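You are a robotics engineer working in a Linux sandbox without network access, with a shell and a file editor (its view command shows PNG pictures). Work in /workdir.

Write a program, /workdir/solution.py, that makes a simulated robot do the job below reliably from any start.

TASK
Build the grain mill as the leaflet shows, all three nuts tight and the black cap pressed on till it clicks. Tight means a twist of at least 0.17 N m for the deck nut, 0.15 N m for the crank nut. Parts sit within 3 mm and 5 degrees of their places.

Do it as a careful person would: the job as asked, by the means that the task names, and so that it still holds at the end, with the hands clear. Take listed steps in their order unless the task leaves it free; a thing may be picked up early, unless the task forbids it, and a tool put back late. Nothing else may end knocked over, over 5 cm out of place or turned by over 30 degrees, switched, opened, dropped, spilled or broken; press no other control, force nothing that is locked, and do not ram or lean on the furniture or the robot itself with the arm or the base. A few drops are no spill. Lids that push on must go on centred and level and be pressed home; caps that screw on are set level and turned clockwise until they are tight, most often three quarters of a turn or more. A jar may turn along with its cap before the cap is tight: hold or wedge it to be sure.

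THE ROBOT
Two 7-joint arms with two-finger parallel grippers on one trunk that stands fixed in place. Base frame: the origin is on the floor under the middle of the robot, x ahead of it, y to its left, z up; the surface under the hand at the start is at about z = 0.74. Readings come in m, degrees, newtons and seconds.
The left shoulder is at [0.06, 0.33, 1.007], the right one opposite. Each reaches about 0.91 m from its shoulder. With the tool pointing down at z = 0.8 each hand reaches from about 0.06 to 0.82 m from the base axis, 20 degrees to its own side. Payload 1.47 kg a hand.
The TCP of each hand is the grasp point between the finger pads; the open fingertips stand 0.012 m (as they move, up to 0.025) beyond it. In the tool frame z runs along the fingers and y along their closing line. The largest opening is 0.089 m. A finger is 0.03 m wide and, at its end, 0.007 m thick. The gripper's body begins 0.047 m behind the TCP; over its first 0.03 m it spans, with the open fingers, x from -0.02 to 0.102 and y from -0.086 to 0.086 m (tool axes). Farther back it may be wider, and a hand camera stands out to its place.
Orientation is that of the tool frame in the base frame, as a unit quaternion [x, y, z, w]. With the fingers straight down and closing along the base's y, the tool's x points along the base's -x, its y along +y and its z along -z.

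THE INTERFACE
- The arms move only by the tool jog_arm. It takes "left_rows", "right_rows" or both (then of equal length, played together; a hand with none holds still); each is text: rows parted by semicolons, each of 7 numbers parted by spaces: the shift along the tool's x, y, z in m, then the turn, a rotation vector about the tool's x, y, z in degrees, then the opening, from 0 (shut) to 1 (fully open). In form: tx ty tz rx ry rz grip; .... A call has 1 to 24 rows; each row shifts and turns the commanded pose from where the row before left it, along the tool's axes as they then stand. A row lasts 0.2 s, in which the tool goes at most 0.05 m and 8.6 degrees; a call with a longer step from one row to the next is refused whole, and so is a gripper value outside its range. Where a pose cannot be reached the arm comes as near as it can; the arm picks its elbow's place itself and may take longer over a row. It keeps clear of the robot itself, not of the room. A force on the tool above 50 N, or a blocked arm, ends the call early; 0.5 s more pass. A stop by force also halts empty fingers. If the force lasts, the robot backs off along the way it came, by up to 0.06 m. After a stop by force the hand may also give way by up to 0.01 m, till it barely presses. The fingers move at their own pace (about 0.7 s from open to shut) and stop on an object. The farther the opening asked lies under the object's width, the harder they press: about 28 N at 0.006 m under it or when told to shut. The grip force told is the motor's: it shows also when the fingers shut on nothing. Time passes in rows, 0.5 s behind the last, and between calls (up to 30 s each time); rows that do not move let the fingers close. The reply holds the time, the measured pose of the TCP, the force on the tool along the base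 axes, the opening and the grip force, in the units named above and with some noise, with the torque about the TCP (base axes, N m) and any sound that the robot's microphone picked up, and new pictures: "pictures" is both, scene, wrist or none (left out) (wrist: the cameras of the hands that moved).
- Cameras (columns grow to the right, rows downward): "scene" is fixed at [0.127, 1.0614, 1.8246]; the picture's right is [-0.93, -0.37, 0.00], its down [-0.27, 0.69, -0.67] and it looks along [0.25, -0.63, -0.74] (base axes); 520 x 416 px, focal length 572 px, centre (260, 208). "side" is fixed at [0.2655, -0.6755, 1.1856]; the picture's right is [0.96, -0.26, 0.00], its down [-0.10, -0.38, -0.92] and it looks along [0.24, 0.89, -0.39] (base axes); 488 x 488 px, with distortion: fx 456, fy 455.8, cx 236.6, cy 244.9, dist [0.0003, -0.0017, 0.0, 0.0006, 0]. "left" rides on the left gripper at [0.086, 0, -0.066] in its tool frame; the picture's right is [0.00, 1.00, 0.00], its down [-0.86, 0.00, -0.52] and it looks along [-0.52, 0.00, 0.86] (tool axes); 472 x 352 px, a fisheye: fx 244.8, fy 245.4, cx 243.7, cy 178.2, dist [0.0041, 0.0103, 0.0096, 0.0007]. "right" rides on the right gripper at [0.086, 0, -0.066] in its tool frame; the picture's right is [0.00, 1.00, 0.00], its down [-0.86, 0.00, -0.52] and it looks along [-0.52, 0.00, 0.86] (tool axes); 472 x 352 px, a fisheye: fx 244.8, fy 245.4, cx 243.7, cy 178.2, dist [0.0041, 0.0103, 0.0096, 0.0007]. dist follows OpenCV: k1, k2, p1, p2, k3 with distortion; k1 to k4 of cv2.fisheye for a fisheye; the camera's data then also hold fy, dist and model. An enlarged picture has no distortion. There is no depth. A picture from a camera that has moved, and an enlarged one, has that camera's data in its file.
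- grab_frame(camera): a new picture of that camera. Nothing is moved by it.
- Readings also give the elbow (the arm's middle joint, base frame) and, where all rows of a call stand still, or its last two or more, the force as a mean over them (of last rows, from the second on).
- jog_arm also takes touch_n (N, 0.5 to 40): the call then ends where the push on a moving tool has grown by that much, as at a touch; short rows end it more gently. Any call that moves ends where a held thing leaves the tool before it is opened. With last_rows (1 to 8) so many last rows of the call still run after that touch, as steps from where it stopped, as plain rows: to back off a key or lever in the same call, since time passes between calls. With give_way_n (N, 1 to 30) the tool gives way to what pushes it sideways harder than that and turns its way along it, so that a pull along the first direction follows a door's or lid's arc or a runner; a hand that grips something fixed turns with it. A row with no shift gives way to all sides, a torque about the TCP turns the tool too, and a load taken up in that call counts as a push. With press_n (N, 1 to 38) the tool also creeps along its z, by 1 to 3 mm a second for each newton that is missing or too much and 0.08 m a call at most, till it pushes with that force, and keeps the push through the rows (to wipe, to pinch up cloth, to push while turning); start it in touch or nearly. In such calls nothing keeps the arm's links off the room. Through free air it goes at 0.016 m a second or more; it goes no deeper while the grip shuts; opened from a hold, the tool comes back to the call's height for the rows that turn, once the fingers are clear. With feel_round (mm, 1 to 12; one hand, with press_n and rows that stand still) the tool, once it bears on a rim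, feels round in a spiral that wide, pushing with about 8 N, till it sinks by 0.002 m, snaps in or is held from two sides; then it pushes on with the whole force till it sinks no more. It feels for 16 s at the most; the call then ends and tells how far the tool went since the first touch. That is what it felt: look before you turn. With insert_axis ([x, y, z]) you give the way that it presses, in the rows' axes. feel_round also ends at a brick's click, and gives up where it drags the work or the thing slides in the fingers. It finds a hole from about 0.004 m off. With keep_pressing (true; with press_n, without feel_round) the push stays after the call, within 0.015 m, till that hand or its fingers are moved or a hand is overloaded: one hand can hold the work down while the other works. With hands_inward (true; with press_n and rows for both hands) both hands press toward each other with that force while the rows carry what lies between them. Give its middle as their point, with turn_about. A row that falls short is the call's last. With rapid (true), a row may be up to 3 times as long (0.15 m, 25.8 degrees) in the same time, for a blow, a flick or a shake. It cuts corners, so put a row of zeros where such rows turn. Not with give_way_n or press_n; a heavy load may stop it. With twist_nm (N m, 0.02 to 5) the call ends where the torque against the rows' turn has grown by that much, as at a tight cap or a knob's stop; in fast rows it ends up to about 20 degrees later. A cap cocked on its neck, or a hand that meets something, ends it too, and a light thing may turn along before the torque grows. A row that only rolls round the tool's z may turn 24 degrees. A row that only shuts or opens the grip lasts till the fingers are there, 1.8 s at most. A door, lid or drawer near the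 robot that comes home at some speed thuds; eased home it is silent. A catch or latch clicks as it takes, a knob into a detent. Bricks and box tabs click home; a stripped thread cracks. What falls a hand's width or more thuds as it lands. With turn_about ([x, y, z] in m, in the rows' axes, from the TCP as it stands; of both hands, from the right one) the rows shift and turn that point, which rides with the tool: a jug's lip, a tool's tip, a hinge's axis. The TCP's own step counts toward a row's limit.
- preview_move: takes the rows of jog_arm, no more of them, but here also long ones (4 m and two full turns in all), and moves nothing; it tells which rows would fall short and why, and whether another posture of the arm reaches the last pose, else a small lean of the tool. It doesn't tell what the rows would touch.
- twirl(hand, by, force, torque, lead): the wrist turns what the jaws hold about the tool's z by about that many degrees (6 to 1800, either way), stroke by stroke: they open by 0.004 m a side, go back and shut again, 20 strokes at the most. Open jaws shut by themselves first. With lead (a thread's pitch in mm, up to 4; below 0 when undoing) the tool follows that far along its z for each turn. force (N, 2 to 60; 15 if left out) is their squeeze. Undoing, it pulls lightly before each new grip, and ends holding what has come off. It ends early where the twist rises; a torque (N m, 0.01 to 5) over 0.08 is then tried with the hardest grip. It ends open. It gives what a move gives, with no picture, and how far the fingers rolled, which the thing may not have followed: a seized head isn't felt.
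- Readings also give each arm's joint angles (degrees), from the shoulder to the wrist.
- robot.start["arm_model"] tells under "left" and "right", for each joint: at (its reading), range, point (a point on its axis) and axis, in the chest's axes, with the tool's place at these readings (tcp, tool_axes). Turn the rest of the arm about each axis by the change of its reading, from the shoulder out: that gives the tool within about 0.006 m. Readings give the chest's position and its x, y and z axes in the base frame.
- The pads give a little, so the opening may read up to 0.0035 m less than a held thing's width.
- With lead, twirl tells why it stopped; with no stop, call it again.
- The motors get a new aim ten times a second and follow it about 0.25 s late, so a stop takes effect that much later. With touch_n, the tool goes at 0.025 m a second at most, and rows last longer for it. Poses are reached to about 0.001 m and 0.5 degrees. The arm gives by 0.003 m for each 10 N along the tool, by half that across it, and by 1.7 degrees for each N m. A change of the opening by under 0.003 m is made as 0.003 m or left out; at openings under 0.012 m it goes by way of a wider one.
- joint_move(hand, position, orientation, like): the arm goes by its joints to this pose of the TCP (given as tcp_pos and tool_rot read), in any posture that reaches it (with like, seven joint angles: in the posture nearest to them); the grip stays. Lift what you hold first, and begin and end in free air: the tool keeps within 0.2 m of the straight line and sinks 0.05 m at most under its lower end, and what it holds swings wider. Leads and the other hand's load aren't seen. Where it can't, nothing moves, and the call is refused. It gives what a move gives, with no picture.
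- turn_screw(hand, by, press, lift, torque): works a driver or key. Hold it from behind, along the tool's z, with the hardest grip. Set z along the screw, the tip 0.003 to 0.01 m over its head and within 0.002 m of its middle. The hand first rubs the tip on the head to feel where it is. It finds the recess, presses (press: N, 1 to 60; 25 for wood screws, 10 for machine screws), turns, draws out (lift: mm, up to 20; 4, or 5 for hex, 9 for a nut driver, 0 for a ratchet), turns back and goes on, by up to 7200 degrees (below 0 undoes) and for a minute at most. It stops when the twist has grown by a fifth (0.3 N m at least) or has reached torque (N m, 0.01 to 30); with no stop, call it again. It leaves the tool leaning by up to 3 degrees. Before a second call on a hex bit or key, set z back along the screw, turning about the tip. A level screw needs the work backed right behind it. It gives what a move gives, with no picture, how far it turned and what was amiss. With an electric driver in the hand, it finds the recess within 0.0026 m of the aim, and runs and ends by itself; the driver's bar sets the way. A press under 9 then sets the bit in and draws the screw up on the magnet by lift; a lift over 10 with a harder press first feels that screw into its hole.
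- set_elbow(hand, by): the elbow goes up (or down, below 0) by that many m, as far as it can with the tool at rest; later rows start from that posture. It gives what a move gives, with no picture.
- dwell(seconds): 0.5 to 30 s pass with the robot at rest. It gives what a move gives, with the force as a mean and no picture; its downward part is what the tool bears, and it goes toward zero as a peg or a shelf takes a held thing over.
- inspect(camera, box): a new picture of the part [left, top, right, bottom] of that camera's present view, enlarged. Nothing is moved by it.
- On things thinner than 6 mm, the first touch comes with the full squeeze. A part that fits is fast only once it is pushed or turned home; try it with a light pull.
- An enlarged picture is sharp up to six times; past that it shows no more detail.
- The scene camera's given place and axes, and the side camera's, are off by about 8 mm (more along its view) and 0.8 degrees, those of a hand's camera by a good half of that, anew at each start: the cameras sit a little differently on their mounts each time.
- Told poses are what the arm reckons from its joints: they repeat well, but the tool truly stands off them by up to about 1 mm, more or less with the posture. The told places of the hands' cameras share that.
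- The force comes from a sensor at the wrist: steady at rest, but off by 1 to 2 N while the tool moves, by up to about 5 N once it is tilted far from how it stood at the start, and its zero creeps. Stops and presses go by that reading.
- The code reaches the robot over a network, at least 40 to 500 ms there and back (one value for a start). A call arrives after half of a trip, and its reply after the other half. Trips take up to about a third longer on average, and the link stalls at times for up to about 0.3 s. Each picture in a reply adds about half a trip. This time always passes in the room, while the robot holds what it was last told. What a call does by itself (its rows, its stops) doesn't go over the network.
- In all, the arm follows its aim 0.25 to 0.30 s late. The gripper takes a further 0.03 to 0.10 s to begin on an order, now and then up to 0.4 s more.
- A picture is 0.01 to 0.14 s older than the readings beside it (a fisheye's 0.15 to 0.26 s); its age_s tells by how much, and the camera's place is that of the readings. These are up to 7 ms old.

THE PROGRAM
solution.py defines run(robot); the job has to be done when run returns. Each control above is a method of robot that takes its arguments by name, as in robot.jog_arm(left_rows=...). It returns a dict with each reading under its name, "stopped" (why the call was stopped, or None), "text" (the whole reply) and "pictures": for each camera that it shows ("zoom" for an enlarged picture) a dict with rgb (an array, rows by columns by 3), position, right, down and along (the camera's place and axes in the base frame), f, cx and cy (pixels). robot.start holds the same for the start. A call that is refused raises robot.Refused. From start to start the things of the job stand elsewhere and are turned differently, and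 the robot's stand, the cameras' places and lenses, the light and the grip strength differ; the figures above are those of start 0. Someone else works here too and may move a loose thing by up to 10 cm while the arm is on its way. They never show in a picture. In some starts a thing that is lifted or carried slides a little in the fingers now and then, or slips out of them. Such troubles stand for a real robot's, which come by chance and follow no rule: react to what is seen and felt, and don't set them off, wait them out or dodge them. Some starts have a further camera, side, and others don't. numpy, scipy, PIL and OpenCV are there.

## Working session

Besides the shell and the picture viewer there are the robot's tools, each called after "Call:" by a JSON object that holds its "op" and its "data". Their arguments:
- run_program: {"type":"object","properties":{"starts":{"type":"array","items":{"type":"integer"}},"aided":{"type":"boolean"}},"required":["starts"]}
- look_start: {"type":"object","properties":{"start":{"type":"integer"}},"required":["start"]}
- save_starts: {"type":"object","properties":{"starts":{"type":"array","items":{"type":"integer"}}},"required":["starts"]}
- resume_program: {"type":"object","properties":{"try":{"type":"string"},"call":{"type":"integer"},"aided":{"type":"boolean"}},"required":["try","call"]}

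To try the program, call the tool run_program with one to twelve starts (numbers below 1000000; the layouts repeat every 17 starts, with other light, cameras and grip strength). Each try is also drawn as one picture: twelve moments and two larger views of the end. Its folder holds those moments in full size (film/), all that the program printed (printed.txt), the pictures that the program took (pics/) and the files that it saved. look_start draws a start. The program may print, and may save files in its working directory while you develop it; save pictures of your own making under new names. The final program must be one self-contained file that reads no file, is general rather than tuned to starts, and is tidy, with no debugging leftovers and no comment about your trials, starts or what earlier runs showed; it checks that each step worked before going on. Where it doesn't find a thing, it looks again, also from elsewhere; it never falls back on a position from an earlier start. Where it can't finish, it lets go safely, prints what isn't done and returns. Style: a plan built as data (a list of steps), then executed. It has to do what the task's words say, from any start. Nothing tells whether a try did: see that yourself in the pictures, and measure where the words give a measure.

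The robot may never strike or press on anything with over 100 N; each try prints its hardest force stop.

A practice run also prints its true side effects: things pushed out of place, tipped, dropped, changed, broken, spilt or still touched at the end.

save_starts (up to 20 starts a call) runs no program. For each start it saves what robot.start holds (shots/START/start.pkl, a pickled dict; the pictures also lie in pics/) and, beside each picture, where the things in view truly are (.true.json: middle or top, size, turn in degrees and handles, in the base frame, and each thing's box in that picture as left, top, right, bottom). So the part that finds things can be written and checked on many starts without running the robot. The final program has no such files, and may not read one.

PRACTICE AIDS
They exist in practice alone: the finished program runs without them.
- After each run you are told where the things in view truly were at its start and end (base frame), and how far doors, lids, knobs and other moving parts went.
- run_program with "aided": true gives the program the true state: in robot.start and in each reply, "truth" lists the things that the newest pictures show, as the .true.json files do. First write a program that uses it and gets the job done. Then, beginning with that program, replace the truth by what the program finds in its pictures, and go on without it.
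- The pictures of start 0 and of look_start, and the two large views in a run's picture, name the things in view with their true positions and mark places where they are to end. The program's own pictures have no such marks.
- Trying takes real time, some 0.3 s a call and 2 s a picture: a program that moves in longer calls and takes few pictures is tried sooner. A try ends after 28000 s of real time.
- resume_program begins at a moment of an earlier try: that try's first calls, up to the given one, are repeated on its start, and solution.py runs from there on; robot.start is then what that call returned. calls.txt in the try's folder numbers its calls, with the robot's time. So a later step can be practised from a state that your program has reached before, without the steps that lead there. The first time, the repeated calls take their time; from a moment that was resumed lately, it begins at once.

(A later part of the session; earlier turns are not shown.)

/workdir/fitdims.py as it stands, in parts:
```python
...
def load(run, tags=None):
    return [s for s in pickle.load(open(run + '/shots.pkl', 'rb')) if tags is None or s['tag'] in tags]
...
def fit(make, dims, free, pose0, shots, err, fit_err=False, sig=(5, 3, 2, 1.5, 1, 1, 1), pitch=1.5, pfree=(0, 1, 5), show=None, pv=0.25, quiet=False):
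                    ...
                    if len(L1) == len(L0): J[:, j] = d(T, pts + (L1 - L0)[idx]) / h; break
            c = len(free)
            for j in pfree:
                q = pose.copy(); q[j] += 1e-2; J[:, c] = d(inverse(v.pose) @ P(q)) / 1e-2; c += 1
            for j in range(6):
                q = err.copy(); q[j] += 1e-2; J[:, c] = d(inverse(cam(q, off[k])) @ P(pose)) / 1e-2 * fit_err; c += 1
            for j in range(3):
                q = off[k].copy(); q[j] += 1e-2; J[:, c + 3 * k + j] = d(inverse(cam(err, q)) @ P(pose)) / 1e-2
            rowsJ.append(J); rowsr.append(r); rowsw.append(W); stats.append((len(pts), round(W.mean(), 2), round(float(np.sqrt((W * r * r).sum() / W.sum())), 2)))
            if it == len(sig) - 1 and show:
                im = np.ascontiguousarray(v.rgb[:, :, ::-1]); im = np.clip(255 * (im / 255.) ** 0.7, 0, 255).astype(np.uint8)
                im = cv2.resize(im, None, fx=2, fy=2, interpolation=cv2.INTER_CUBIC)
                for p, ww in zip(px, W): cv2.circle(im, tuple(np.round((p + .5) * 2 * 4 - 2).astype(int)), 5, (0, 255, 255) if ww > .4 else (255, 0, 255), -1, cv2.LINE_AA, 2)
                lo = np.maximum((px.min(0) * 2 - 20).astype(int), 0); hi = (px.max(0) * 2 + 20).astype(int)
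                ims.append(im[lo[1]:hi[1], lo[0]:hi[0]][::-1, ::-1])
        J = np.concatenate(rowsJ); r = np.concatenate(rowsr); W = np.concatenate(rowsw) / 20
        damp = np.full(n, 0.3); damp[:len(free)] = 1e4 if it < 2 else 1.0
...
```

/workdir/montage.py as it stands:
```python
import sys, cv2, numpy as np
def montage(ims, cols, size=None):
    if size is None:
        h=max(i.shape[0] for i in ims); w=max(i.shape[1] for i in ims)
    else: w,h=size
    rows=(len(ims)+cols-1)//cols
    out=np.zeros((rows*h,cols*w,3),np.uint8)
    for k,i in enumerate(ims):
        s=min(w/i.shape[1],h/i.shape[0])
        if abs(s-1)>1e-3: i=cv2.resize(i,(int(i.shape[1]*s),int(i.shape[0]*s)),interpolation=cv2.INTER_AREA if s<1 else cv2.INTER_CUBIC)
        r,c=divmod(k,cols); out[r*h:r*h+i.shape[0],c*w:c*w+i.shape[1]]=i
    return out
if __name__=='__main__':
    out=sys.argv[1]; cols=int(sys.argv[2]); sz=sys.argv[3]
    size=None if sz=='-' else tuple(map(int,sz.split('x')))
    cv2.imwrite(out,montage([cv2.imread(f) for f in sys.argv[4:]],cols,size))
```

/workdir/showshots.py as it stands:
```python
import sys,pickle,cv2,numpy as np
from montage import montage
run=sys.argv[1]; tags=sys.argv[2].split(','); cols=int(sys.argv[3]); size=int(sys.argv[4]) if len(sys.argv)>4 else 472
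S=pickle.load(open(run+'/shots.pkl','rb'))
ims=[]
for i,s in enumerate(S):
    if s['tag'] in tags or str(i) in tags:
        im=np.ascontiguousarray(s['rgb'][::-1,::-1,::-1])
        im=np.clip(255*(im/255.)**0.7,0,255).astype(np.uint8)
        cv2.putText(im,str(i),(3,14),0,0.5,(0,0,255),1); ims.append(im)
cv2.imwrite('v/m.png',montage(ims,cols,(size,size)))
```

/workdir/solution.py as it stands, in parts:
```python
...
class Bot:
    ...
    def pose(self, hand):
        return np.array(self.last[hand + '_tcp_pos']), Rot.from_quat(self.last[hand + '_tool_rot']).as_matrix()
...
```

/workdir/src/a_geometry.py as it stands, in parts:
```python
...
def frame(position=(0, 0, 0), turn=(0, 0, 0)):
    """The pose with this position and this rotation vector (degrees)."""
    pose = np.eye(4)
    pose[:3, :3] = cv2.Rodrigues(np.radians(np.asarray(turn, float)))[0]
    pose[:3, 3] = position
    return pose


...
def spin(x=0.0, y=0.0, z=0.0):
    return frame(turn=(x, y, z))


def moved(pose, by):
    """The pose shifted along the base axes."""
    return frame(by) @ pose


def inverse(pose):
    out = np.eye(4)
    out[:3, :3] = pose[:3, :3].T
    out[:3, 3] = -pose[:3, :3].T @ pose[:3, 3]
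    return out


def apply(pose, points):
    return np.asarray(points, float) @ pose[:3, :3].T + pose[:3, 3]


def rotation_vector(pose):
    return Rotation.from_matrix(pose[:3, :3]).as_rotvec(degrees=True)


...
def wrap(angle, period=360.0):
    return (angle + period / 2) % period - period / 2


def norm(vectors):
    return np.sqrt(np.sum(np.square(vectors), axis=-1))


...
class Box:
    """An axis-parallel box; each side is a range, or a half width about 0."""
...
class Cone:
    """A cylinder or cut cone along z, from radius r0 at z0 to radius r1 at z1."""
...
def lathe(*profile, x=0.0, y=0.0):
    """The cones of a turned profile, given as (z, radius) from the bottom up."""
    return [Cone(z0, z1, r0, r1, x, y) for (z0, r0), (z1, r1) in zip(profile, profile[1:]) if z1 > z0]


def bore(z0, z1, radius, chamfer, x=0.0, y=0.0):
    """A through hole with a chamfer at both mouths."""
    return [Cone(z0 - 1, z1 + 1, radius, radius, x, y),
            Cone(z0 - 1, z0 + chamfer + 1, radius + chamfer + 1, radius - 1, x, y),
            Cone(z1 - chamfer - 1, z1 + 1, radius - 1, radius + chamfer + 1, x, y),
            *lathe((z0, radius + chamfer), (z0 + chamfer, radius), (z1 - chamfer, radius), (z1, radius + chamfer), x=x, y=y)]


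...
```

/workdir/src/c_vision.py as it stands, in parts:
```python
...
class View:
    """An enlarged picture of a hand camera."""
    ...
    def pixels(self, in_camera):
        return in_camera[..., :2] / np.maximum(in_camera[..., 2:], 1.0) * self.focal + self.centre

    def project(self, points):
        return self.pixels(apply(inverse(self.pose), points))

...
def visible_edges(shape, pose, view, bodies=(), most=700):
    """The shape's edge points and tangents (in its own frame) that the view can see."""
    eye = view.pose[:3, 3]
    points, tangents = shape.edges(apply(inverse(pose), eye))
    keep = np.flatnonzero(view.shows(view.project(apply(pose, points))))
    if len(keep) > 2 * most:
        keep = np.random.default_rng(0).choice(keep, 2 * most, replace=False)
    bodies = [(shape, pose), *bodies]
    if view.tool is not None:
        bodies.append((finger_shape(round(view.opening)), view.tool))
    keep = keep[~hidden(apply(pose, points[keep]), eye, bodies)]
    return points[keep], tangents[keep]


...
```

View /workdir/v/m.png

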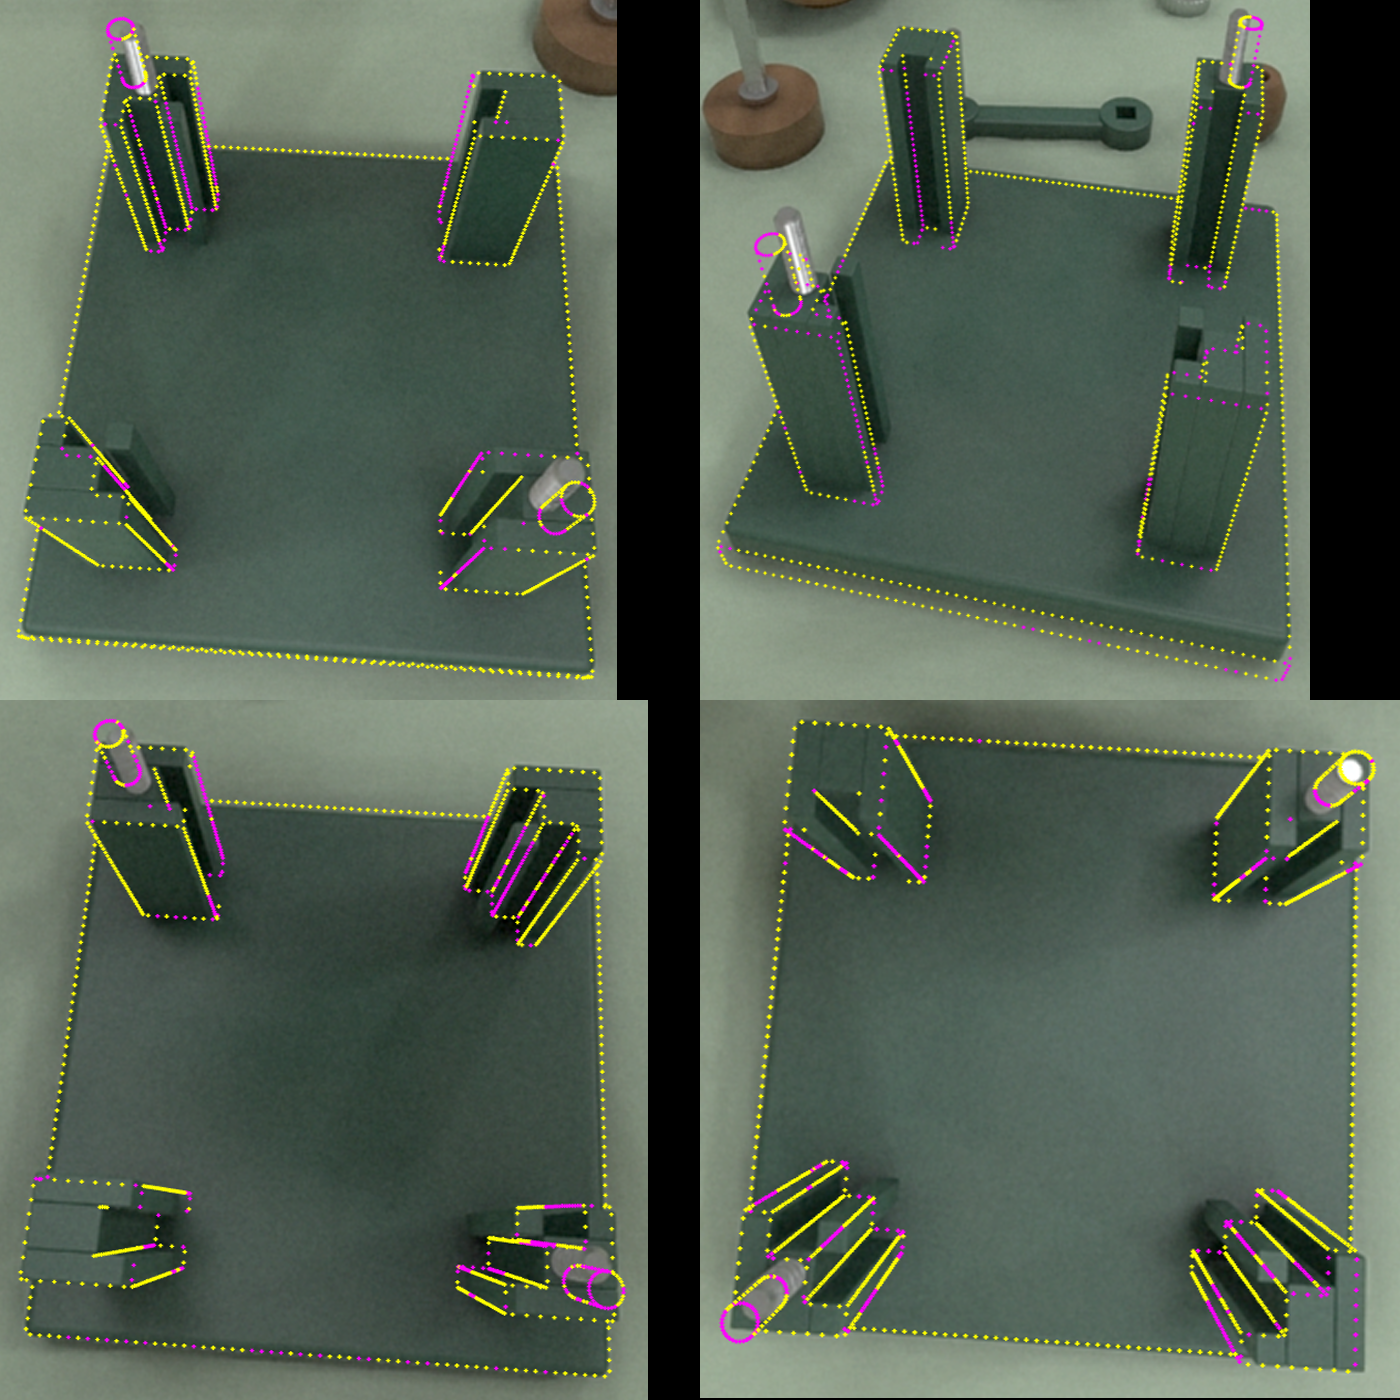

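```bash
cd /workdir && cat > src/e_arm_v0.py <<'EOF'
import pickle
SIDES = {'left': 1, 'right': -1}
def tool_pose(position, bearing, lean=0.0):
    return frame(position, (0, 0, bearing)) @ spin(y=-lean) @ spin(x=180)
def bearing_of(tool):
    return math.degrees(math.atan2(tool[0, 1], -tool[1, 1])) * 1.0
class Arm:
    def __init__(self, robot, side):
        self.robot, self.side = robot, side
        self.shoulder = np.array([60.0, 330.0 * SIDES[side], 1007.0])
        self.take(robot.start); self.aim = self.pose; self.opening = 89.0
        self.lens = robot.start['pictures'][side]
        told = View(self.lens, np.eye(4)).told
        self.mount = inverse(self.pose) @ told
        self.shots = []
    def take(self, reply):
        self.reply = reply
        self.pose = np.eye(4)
        self.pose[:3, :3] = Rotation.from_quat(reply[self.side + '_tool_rot']).as_matrix()
        self.pose[:3, 3] = np.array(reply[self.side + '_tcp_pos']) * 1000
        self.force = np.array(reply[self.side + '_contact_force']); self.torque = np.array(reply[self.side + '_ft_torque'])
        self.width = reply[self.side + '_gripper_width'] * 1000
        self.joints = reply[self.side + '_joint angles']
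    def azimuth(self, pose):
        d = pose[:3, 3] - self.shoulder
        return math.degrees(math.atan2(d[1], d[0]))
    def path(self, a, b, step=45.0, turn=8.0):
        ba, bb = (self.azimuth(p) + wrap(bearing_of(p) - self.azimuth(p)) for p in (a, b))
        ra, rb = spin(z=-ba) @ a, spin(z=-bb) @ b
        rest = rotation_vector(inverse(ra) @ rb)
        n = max(1, math.ceil(norm(b[:3, 3] - a[:3, 3]) / step), math.ceil((abs(bb - ba) + norm(rest)) / turn))
        out = []
        for s in np.arange(1, n + 1) / n:
            p = spin(z=ba + s * (bb - ba)) @ ra @ frame(turn=s * rest); p[:3, 3] = a[:3, 3] + s * (b[:3, 3] - a[:3, 3]); out.append(p)
        return out
    def text(self, start, poses):
        rows = []
        for p in poses:
            d = inverse(start) @ p; start = p
            rows.append(' '.join('%.6f' % v for v in (*d[:3, 3] / 1000, *rotation_vector(d), self.opening / 89.0)))
        return '; '.join(rows)
    def follow(self, poses, **kw):
        for i in range(0, len(poses), 24):
            part = poses[i:i + 24]
            r = self.robot.jog_arm(**{self.side + '_rows': self.text(self.aim, part)}, **kw)
            self.take(r); self.aim = part[-1]
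            short = [v for k, v in r.items() if 'reach' in k]
            if r['stopped'] or short:
                print(self.side, 'STOP', r['stopped'], short, self.joints); self.aim = self.pose; break
        return r
    def go(self, target, step=45.0, **kw):
        return self.follow(self.path(self.aim, target, step) + [target] * 2, **kw)
    def home(self, target):
        az = self.azimuth(target) * -SIDES[self.side]
        r = self.robot.joint_move(hand=self.side, position=list(target[:3, 3] / 1000), orientation=list(Rotation.from_matrix(target[:3, :3]).as_quat()), like=[az, -10, 0, 70, 0, 60, 0])
        self.take(r); self.aim = target
        print(self.side, 'home', r['clock'], self.joints, (self.pose[:3, 3] - target[:3, 3]).round(1))
    def zoom(self, point, half, tag=''):
        c = self.lens
        v = apply(inverse(self.pose @ self.mount), point)
        th = math.atan2(math.hypot(v[0], v[1]), v[2]); k = c['dist']
        td = th * (1 + k[0] * th**2 + k[1] * th**4 + k[2] * th**6 + k[3] * th**8)
        s = td / max(math.hypot(v[0], v[1]), 1e-9)
        u, w = c['cx'] + c['f'] * s * v[0], c['cy'] + c['fy'] * s * v[1]
        h = c['f'] * half / norm(v)
        box = [int(max(0, u - h)), int(max(0, w - h)), int(min(472, u + h)), int(min(352, w + h))]
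        r = self.robot.inspect(camera=self.side, box=box)
        pic = dict(r['pictures']['zoom']); pic.update(tag=tag, hand=self.side, tool=self.pose, box=box, width=self.width, joints=self.joints)
        self.shots.append(pic)
    def view(self, point, bearing, lean, dist, half, tag, off=0):
        T = tool_pose((0, 0, 0), bearing, lean)
        a = math.radians(31.2 - off)
        T[:3, 3] = np.array(point) - T[:3, :3] @ (np.array([86, 0, -66]) + dist * np.array([-math.sin(a), 0, math.cos(a)]))
        self.go(T)
        print(tag, bearing, lean, T[:3, 3].round(), 'err', (self.pose[:3, 3] - T[:3, 3]).round(1), self.joints)
        self.zoom(point, half, tag)
EOF
cat > exp1.py <<'EOF'
def run(robot):
    L, R = Arm(robot, 'left'), Arm(robot, 'right')
    L.home(tool_pose((400, 480, 1080), 20, 20))
    R.home(tool_pose((400, -330, 1080), 0, 20))
    gap = [468, -53, 747]
    for A in (R, L):
        for b, l, d, off in ((0, 30, 220, 0), (60, 30, 220, 0), (120, 10, 220, 0), (120, 0, 220, 20), (-60, 30, 220, 0), (-60, 30, 220, 25), (-120, 20, 300, 0), (0, -20, 240, 10), (0, 0, 220, 0)):
            A.view(gap, b + A.azimuth(frame(gap)), l, d, 30, 'gap' + A.side, off)
        if A is R:
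            B = frame((605, -32, 740), (0, 0, -4))
            for sx, sy in ((1, 1), (-1, 1), (-1, -1), (1, -1)):
                p = apply(B, [sx * 46, sy * 46, 92])
                A.view(p, 20, 30, 160, 25, 'post')
                A.view(p, 100 if sy < 0 else -60, 5, 170, 30, 'post')
            A.view(apply(B, [0, 0, 50]), 20, 30, 260, 100, 'base')
            A.view(apply(B, [0, 0, 50]), -90, -15, 260, 100, 'base')
            # fine steps
            T = A.aim
            for k in range(1, 7):
                A.follow([moved(T, (0.2 * k, -0.2 * k, 0.2 * k))]); print((A.pose[:3, 3] - T[:3, 3]).round(2), A.force, A.reply['clock'])
            for k in range(2):
                A.take(robot.dwell(seconds=1)); print((A.pose[:3, 3] - T[:3, 3]).round(2), A.force)
            A.go(tool_pose((400, -480, 1080), 0, 20))
    pickle.dump(R.shots + L.shots, open('shots.pkl', 'wb'))
EOF
cat src/a_geometry.py src/c_vision.py src/e_arm_v0.py exp1.py > solution.py
```

```text
(no output)
```

Call:
{"op": "run_program", "data": {"starts": [1]}}

```text
start 1: the program ran to its end; ended at 118 s after 69 calls; force stops 0; side effects: none; picture: runs/007_start1/film.png
truly, at the start (base frame, m): mill base middle [0.605, -0.032, 0.798], turned -4.0 degrees; notched side panel middle [0.637, 0.358, 0.783], turned -80.0 degrees; plain back panel middle [0.673, 0.364, 0.783], turned -80.0 degrees; notched side panel middle [0.708, 0.37, 0.783], turned -80.0 degrees; meal drawer middle [0.63, 0.237, 0.776], turned -11.0 degrees; spindle bridge middle [0.407, 0.094, 0.75], turned 137.0 degrees; square spindle middle [0.737, -0.138, 0.806], turned -73.0 degrees; gap ring middle [0.468, -0.053, 0.743], turned 95.0 degrees; cone burr middle [0.365, -0.241, 0.75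], turned 157.0 degrees; bearing sleeve middle [0.548, 0.159, 0.765], turned -174.0 degrees; mill deck middle [0.394, 0.248, 0.746], turned 2.0 degrees; ring burr middle [0.62, -0.29, 0.753], turned 9.0 degrees; copper hopper middle [0.748, -0.255, 0.762], turned -180.0 degrees; mill crank middle [0.618, -0.153, 0.766], turned 4.0 degrees; crank grip middle [0.529, -0.164, 0.755], turned 8.0 degrees; deck nut middle [0.689, 0.125, 0.746], turned 89.0 degrees
truly, at the end (base frame, m): mill base middle [0.605, -0.032, 0.798], turned -4.0 degrees; notched side panel middle [0.637, 0.358, 0.783], turned -80.0 degrees; plain back panel middle [0.673, 0.364, 0.783], turned -80.0 degrees; notched side panel middle [0.708, 0.37, 0.783], turned -80.0 degrees; meal drawer middle [0.63, 0.237, 0.776], turned -11.0 degrees; spindle bridge middle [0.407, 0.094, 0.75], turned 137.0 degrees; square spindle middle [0.737, -0.138, 0.806], turned -73.0 degrees; gap ring middle [0.468, -0.053, 0.743], turned 95.0 degrees; cone burr middle [0.365, -0.241, 0.75], turned 157.0 degrees; bearing sleeve middle [0.548, 0.159, 0.765], turned -174.0 degrees; mill deck middle [0.394, 0.248, 0.746], turned 2.0 degrees; ring burr middle [0.62, -0.29, 0.753], turned 9.0 degrees; copper hopper middle [0.748, -0.255, 0.762], turned -180.0 degrees; mill crank middle [0.618, -0.153, 0.766], turned 4.0 degrees; crank grip middle [0.529, -0.164, 0.755], turned 8.0 degrees; deck nut middle [0.689, 0.125, 0.746], turned 89.0 degrees
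, 72.0, 35.8]
post 20 30 [618.  -2. 892.] err [-0.8 -0.  -0.1] [153.5, -50.0, -108.5, 105.5, -80.6, 46.8, 59.6]
right STOP None ['row 10 (row 10: joint 1 at its end (1 is at the shoulder); short by 0.002 m and 3.0 degrees)'] [175.7, -74.4, -88.7, 67.5, -89.0, 98.8, 96.5]
post -60 5 [652.  15. 911.] err [-11.2  -6.1  -5.2] [175.7, -74.4, -88.7, 67.5, -89.0, 98.8, 96.5]
post 20 30 [526.   4. 892.] err [ 0.5 -0.4 -1.4] [144.4, -75.4, -84.0, 121.9, -102.9, 76.2, 70.9]
post -60 5 [560.  21. 911.] err [ 0.8 -0.5 -1.7] [170.1, -72.6, -86.2, 79.5, -77.7, 100.0, 130.5]
post 20 30 [520. -88. 892.] err [ 0.8  0.  -1.1] [126.4, -79.1, -80.2, 133.5, -102.6, 75.6, 64.6]
post 100 5 [557. -79. 911.] err [ 1.  -0.7 -1.3] [145.8, -77.7, -79.1, 98.1, -73.8, 94.5, -33.4]
post 20 30 [612. -94. 892.] err [ 0.6 -0.2 -1.2] [133.0, -79.7, -84.4, 116.9, -102.7, 71.6, 54.3]
post 100 5 [649. -86. 911.] err [ 1.2  0.3 -0.8] [158.0, -77.2, -83.3, 73.0, -75.8, 96.3, -46.9]
base 20 30 [571. -44. 950.] err [ 0.7 -0.1 -1.5] [137.8, -72.0, -78.9, 117.2, -95.2, 75.1, 60.4]
base -90 -15 [ 605. -120.  928.] err [ 0.6  0.  -1.3] [138.5, -74.8, -82.2, 94.4, -65.7, 83.8, 144.8]
[ 0.7  -0.09 -1.16] [ 0.3  0.  -0.4] 76.2
[ 1.4  -0.89 -0.86] [ 0.3 -0.1 -0.4] 77.0
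[ 1.3  -0.89 -0.86] [ 0.3 -0.1 -0.3] 77.8
[ 1.3  -0.89 -0.86] [ 0.2  0.  -0.4] 78.6
[ 1.4  -0.89 -0.86] [ 0.2 -0.1 -0.4] 79.4
[ 2.2  -1.39  0.04] [ 0.3 -0.1 -0.4] 80.2
[ 2.1  -1.49 -0.16] [ 0.2 -0.1 -0.3]
[ 2.1  -1.49 -0.16] [ 0.3 -0.2 -0.4]
gapleft -43.18973725874964 30 [441. -28. 867.] err [-0.3  0.3  0. ] [86.5, 9.4, -38.5, 139.4, 34.4, 4.3, -26.9]
gapleft 16.810262741250362 30 [433. -64. 867.] err [-0.4 -0.4 -0.4] [123.9, 51.4, -76.2, 119.1, 32.5, 39.6, 51.8]
gapleft 76.81026274125037 10 [469. -47. 872.] err [ 0.3 -0.3 -0.7] [98.8, 54.1, -73.8, 95.0, 43.9, 74.5, 93.8]
gapleft 76.81026274125037 0 [458. -95. 897.] err [ 0.1 -0.2 -0.5] [98.2, 50.6, -72.7, 92.1, 49.6, 75.3, 94.6]
gapleft -103.18973725874963 30 [476. -17. 867.] err [-0.4  0.5 -0.2] [64.8, 20.2, -36.8, 116.8, 55.6, 52.0, -110.2]
gapleft -103.18973725874963 30 [498.  74. 848.] err [-0.3 -0.1 -0.3] [58.3, 20.3, -41.1, 120.4, 55.5, 56.0, -121.2]
gapleft -163.18973725874963 20 [468. -53. 950.] err [ 0.2  0.2 -1. ] [59.4, 31.2, -31.4, 81.2, 30.1, 86.9, -139.1]
gapleft -43.18973725874964 -20 [508. -90. 895.] err [-0.1  0.2 -0.7] [56.2, 63.9, -42.3, 35.7, 33.4, 107.8, -10.9]
gapleft -43.18973725874964 0 [488. -72. 869.] err [0.  0.6 0.1] [85.7, 41.6, -55.4, 93.9, 37.2, 64.7, -22.5]
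```

```bash
cd /workdir && head -15 runs/007_start1/printed.txt | cut -c1-200; python3 showshots.py runs/007_start1 post 4 440
```

```text
left home 4.2 [39.1, -56.0, -40.2, 134.4, -43.1, 76.4, 32.6] [-0.1 -0.4  0.3]
right home 8.5 [63.0, -62.1, -36.1, 137.9, -44.5, 82.1, 39.7] [-0.5  0.3  0. ]
gapright 34.173428776727306 30 [437. -74. 867.] err [ 0.2 -0.8 -0.1] [110.6, -19.1, -85.2, 147.3, -73.0, 13.2, 55.7]
gapright 94.1734287767273 30 [471. -90. 867.] err [-0.3 -0.   0.1] [117.7, -66.0, -91.5, 130.8, -53.4, 48.0, -37.9]
gapright 154.1734287767273 10 [462. -50. 872.] err [ 0.6 -0.3  0.1] [143.3, -63.4, -90.5, 110.6, -54.7, 79.5, -84.2]
gapright 154.1734287767273 0 [507. -72. 897.] err [ 0.5 -0.6  0.2] [142.9, -58.1, -90.1, 108.2, -59.6, 80.4, -85.8]
gapright -25.826571223272694 30 [435. -37. 867.] err [-0.  0.  0.] [162.0, -15.9, -111.3, 130.2, -59.7, 53.2, 116.3]
gapright -25.826571223272694 30 [351.   4. 848.] err [-0.3 -0.5 -0.1] [169.2, -21.3, -104.8, 132.2, -61.6, 61.6, 129.9]
gapright -85.8265712232727 20 [468. -53. 950.] err [-0.  -0.2 -0.4] [168.6, -27.6, -115.7, 99.5, -37.6, 86.4, 147.8]
gapright 34.173428776727306 -20 [513. -22. 895.] err [-0.2 -0.3 -0.2] [174.1, -59.0, -108.5, 73.2, -45.9, 101.7, 26.2]
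gapright 34.173428776727306 0 [491. -37. 869.] err [-0.5 -0.  -0.3] [149.3, -52.3, -98.3, 109.3, -55.3, 72.0, 35.8]
post 20 30 [618.  -2. 892.] err [-0.8 -0.  -0.1] [153.5, -50.0, -108.5, 105.5, -80.6, 46.8, 59.6]
right STOP None ['row 10 (row 10: joint 1 at its end (1 is at the shoulder); short by 0.002 m and 3.0 degrees)'] [175.7, -74.4, -88.7, 67.5, -89.0, 98.8, 96.5]
post -60 5 [652.  15. 911.] err [-11.2  -6.1  -5.2] [175.7, -74.4, -88.7, 67.5, -89.0, 98.8, 96.5]
post 20 30 [526.   4. 892.] err [ 0.5 -0.4 -1.4] [144.4, -75.4, -84.0, 121.9, -102.9, 76.2, 70.9]
```

View /workdir/v/m.png

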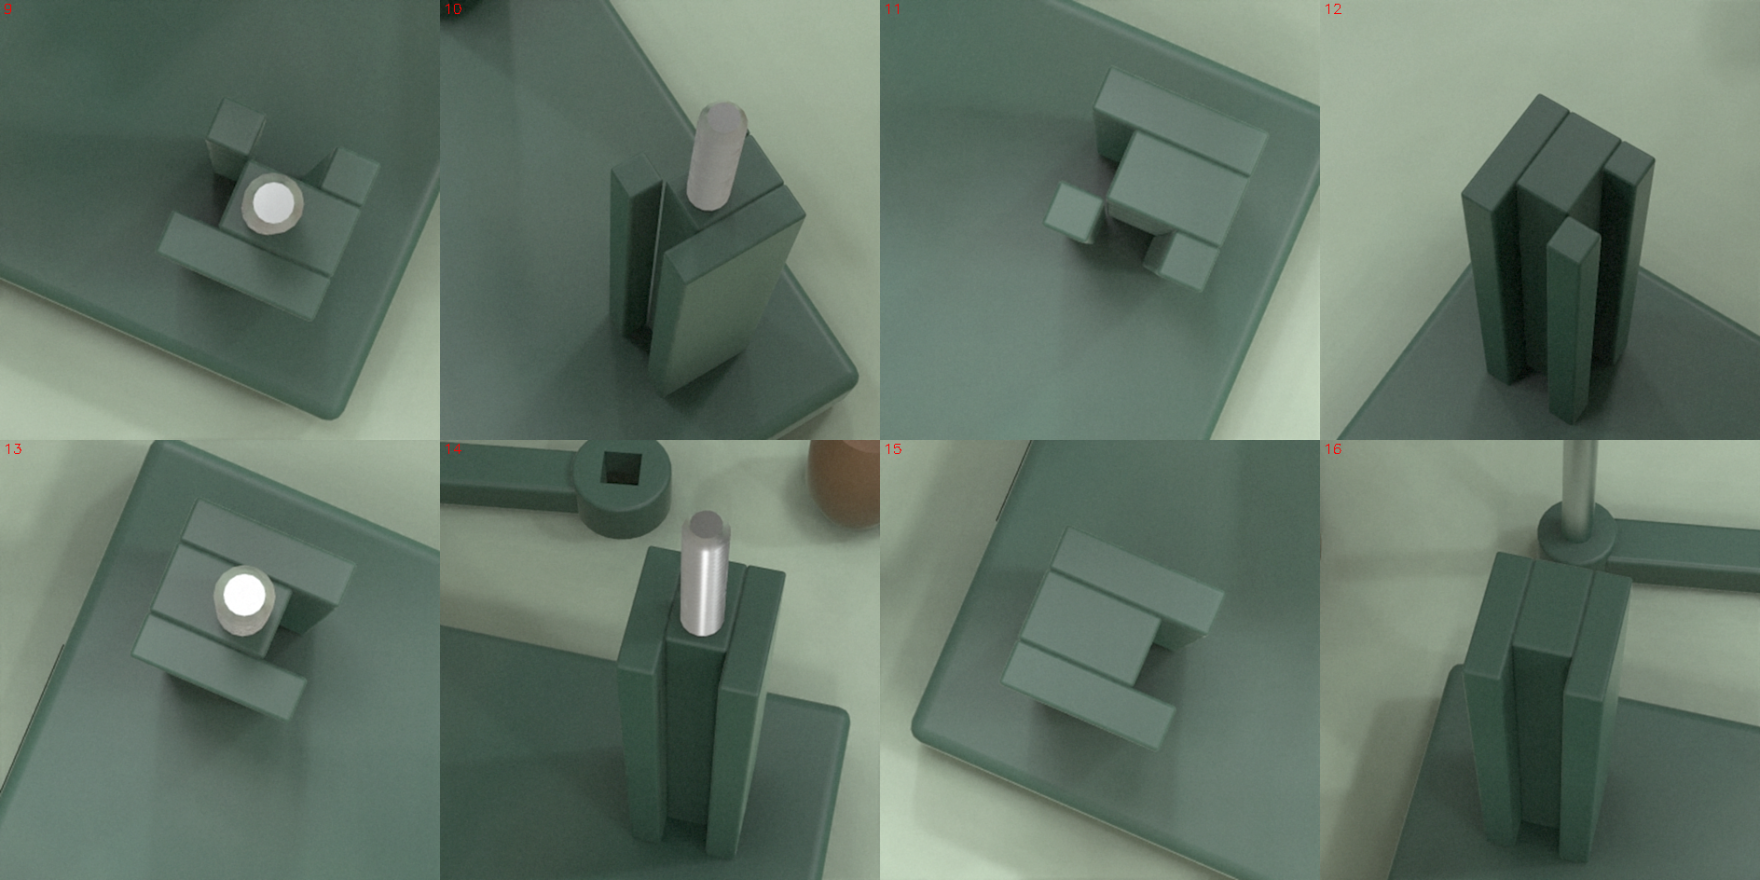

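```bash
cd /workdir && sed -i 's/round(W.mean(), 2)/round(float(W.mean()), 2)/' fitdims.py && sed -i 's/^        if view.tool is not None:/XX/' src/c_vision.py && cat > t1.py <<'EOF'
from fitdims import *
import inspect
from scipy.optimize import least_squares
def defaults(f): return {k: v.default for k, v in inspect.signature(f).parameters.items()}
def gap(R=10.2, H=7, r=6, c=0.7): return [Cone(0, H, R)], bore(0, H, r, c), []
E = {}
for hand in ('right', 'left'):
    shots = load('runs/007_start1', ['gap' + hand])
    cs = []
    for s in shots:
        f = s['rgb'].astype(float); m = (f[..., 0] > 1.6 * f[..., 1]) & (f[..., 0] > 40)
        n, lab, st, c = cv2.connectedComponentsWithStats(m.astype(np.uint8))
        k = 1 + np.argmax(st[1:, 4]); cs.append(st[k, :2] + st[k, 2:4] / 2 - .5)
    def res(x):
        return np.concatenate([View.project(type('V', (View,), {'__init__': lambda s: None})().__class__.__call__() if 0 else vs[i], x[6:9]) for i in range(0)] + [vs[i].pixels(apply(inverse(vs[i].told @ frame(x[:3], x[3:6])), x[6:9])) - cs[i] for i in range(len(vs))] + [x[:3] * .1, x[3:6], [(x[8]-743.5)*3]])
    vs = [View(s, np.eye(4)) for s in shots]
    o = least_squares(res, [0] * 6 + [468, -53, 743.5]); print(o.x.round(2), o.fun.round(1))
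    d, p, e, ims = fit(gap, defaults(gap), ['R', 'H', 'r', 'c'], [o.x[6], o.x[7], 740, 0, 0, 0], shots, o.x[:6], True, sig=(4, 3, 3, 2, 2, 1.5, 1.5, 1, 1, 1), show=1, pitch=0.5, pfree=(0, 1), pv=0.3)
    E[hand] = list(e)
json.dump(E, open('err1.json', 'w'))
EOF
time python3 t1.py
```

```text
[ 3.1600e+00 -3.3400e+00 -1.6600e+00  4.2000e-01  1.8000e-01  2.3000e-01
  4.6589e+02 -5.3470e+01  7.4378e+02] [ 0.7  1.3 -0.2 -0.  -0.3 -0.9  0.5 -0.7 -2.9 -0.9 -0.2  0.6  0.2 -0.1
 -0.5  0.   2.7  0.6  0.3 -0.3 -0.2  0.4  0.2  0.2  0.8]
{'R': 10.53, 'H': 7.09, 'r': 6.1, 'c': 0.69} 
  pose [465.74 -53.53 740.     0.     0.     0.  ] err [ 2.48 -3.22 -1.94  0.42  0.33  0.31] off [0.25 0.09 0.29 0.11 0.15 0.1  0.27 0.22 0.27] [(371, 0.74, 0.35), (363, 0.74, 0.35), (422, 0.72, 0.34), (422, 0.74, 0.3), (365, 0.73, 0.37), (422, 0.72, 0.41), (423, 0.7, 0.33), (430, 0.72, 0.46), (421, 0.72, 0.42)]
[ 7.4000e-01  1.2500e+00 -3.2500e+00  5.2000e-01 -3.9000e-01 -1.9000e-01
  4.6769e+02 -5.3620e+01  7.4313e+02] [ 0.  -1.5  1.4  0.4 -1.2  1.6  0.2 -2.4 -0.6  0.   0.1  1.1  0.1 -0.6
 -0.5  1.9  0.5 -0.7  0.1  0.1 -0.3  0.5 -0.4 -0.2 -1.1]
{'R': 10.49, 'H': 7.01, 'r': 6.08, 'c': 0.67} 
  pose [467.7  -53.45 740.     0.     0.     0.  ] err [-0.01 -0.4  -3.97  0.08 -0.22 -0.09] off [0.11 0.08 0.13 0.11 0.15 0.07 0.17 0.23 0.08] [(367, 0.74, 0.38), (367, 0.74, 0.37), (419, 0.69, 0.34), (419, 0.69, 0.32), (367, 0.73, 0.5), (418, 0.73, 0.37), (421, 0.71, 0.31), (424, 0.67, 0.53), (419, 0.69, 0.49)]
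real	0m1.960s
user	0m2.954s
sys	0m0.292s
```

```bash
cd /workdir && python3 - <<'EOF'
s=open('src/c_vision.py').read()
s=s.replace("""    bodies = [(shape, pose), *bodies]
    if view.tool is not None:
        bodies.append((finger_shape(round(view.opening)), view.tool))
""","""    bodies = [(shape, pose), *bodies]
    if view.tool is not None:
        bodies.append((finger_shape(round(view.opening)), view.tool))
""")
open('src/c_vision.py','w').write(s)
EOF
cat >> fitdims.py <<'EOF'
import inspect
def defaults(f): return {k: v.default for k, v in inspect.signature(f).parameters.items()}
E = json.load(open('err1.json'))
EOF
cat > t1.py <<'EOF'
from fitdims import *
def base(P=75, H=14, top=89, po=57, pi=37.5, g0=42.7, g1=51.7, gi=37.5, gb=43.7, fo=57, SX=47.2, SY=47.2, sr=3, st=117, ch=1, pa=42.7, pb=42.7, b0=42.7, b1=51.7):
    so = [Box(P, P, (0, H))]; ho = []
    for sx in (-1, 1):
        so += [Box((sx * pi, sx * g0), (-gi, -fo), (H, top)), Box((sx * g0, sx * g1), (-gb, -fo), (H, top)), Box((sx * g1, sx * po), (-gi, -fo), (H, top))]
        so += [Box((sx * gb, sx * po), (b0, b1), (H, top)), Box((sx * g1, sx * po), (gi, b0), (H, top)), Box((sx * gi, sx * po), (b1, fo), (H, top)), Box((sx * pi, sx * pa), (gi, pb), (H, top))]
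    ins = [c for s in (-1, 1) for c in lathe((top, sr), (st - ch, sr), (st, sr - ch), x=s * SX, y=s * SY)]
    return so, ho, ins
D = defaults(base)
shots = load('runs/004_start1', ['base']) + load('runs/007_start1', ['base'])
e = E['right']
d, p, e, ims = fit(base, D, [], [603, -32, 740, 0, 0, -4], shots, e, False, sig=(4, 4, 3, 3, 2, 2), show=1, pitch=2.5, pv=0.5)
d, p, e, ims = fit(base, D, ['H', 'top', 'po', 'fo', 'SX', 'SY', 'st'], p, shots, e, False, sig=(3, 3, 2, 2, 2, 1.5, 1.5), show=1, pitch=2.5, pv=0.5)
shots += load('runs/007_start1', ['post'])
d, p, e, ims = fit(base, d, list(D), p, shots, e, False, sig=(4,4, 4, 3, 3, 3, 2, 2, 2, 1.5, 1.5, 1, 1), show=1, pitch=1.2, pv=0.5)
cv2.imwrite('v/m.png', montage([ims[i] for i in (2,8,9,10,13,14)], 3, (560, 560)))
EOF
time python3 t1.py
```

```text
{} 
  pose [603.54 -32.37 740.     0.     0.    -3.64] err  off [1.58 1.56 1.92 1.26 1.41 1.74 1.8  2.19] [(1464, 0.64, 1.39), (1394, 0.59, 1.49), (1362, 0.62, 1.41), (1310, 0.67, 1.23), (1401, 0.66, 1.16), (1498, 0.66, 1.15), (1476, 0.64, 1.05), (1321, 0.61, 1.46)]
{'H': 17.38, 'top': 94.63, 'po': 57.56, 'fo': 57.46, 'SX': 47.79, 'SY': 47.88, 'st': 118.33} 
  pose [603.46 -32.31 740.     0.     0.    -3.67] err  off [0.71 0.47 0.75 0.71 0.77 0.29 0.28 0.76] [(1465, 0.63, 1.1), (1406, 0.58, 1.18), (1369, 0.63, 0.94), (1321, 0.66, 0.96), (1401, 0.66, 0.89), (1483, 0.66, 0.86), (1477, 0.65, 0.79), (1324, 0.63, 1.03)]
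{'P': 74.59, 'H': 17.52, 'top': 93.43, 'po': 58.05, 'pi': 38.22, 'g0': 43.71, 'g1': 52.57, 'gi': 38.22, 'gb': 43.74, 'fo': 57.94, 'SX': 48.04, 'SY': 48.09, 'sr': 3.0, 'st': 117.48, 'ch': 0.98, 'pa': 43.69, 'pb': 43.68, 'b0': 43.82, 'b1': 52.55} 
  pose [603.39 -32.35 740.     0.     0.    -3.67] err  off [0.21 0.21 0.58 0.3  0.27 0.24 0.3  0.6  0.04 0.15 0.46 0.23 0.3  0.29
 0.19 0.88] [(2821, 0.63, 0.63), (2695, 0.56, 0.64), (2632, 0.63, 0.57), (2498, 0.62, 0.59), (2678, 0.64, 0.5), (2882, 0.64, 0.5), (2892, 0.65, 0.46), (2528, 0.64, 0.62), (501, 0.61, 0.67), (711, 0.59, 0.71), (529, 0.58, 0.86), (688, 0.67, 0.66), (436, 0.64, 0.73), (675, 0.59, 0.78), (268, 0.55, 0.81), (550, 0.64, 0.62)]
real	0m26.869s
user	0m28.357s
sys	0m1.434s
```

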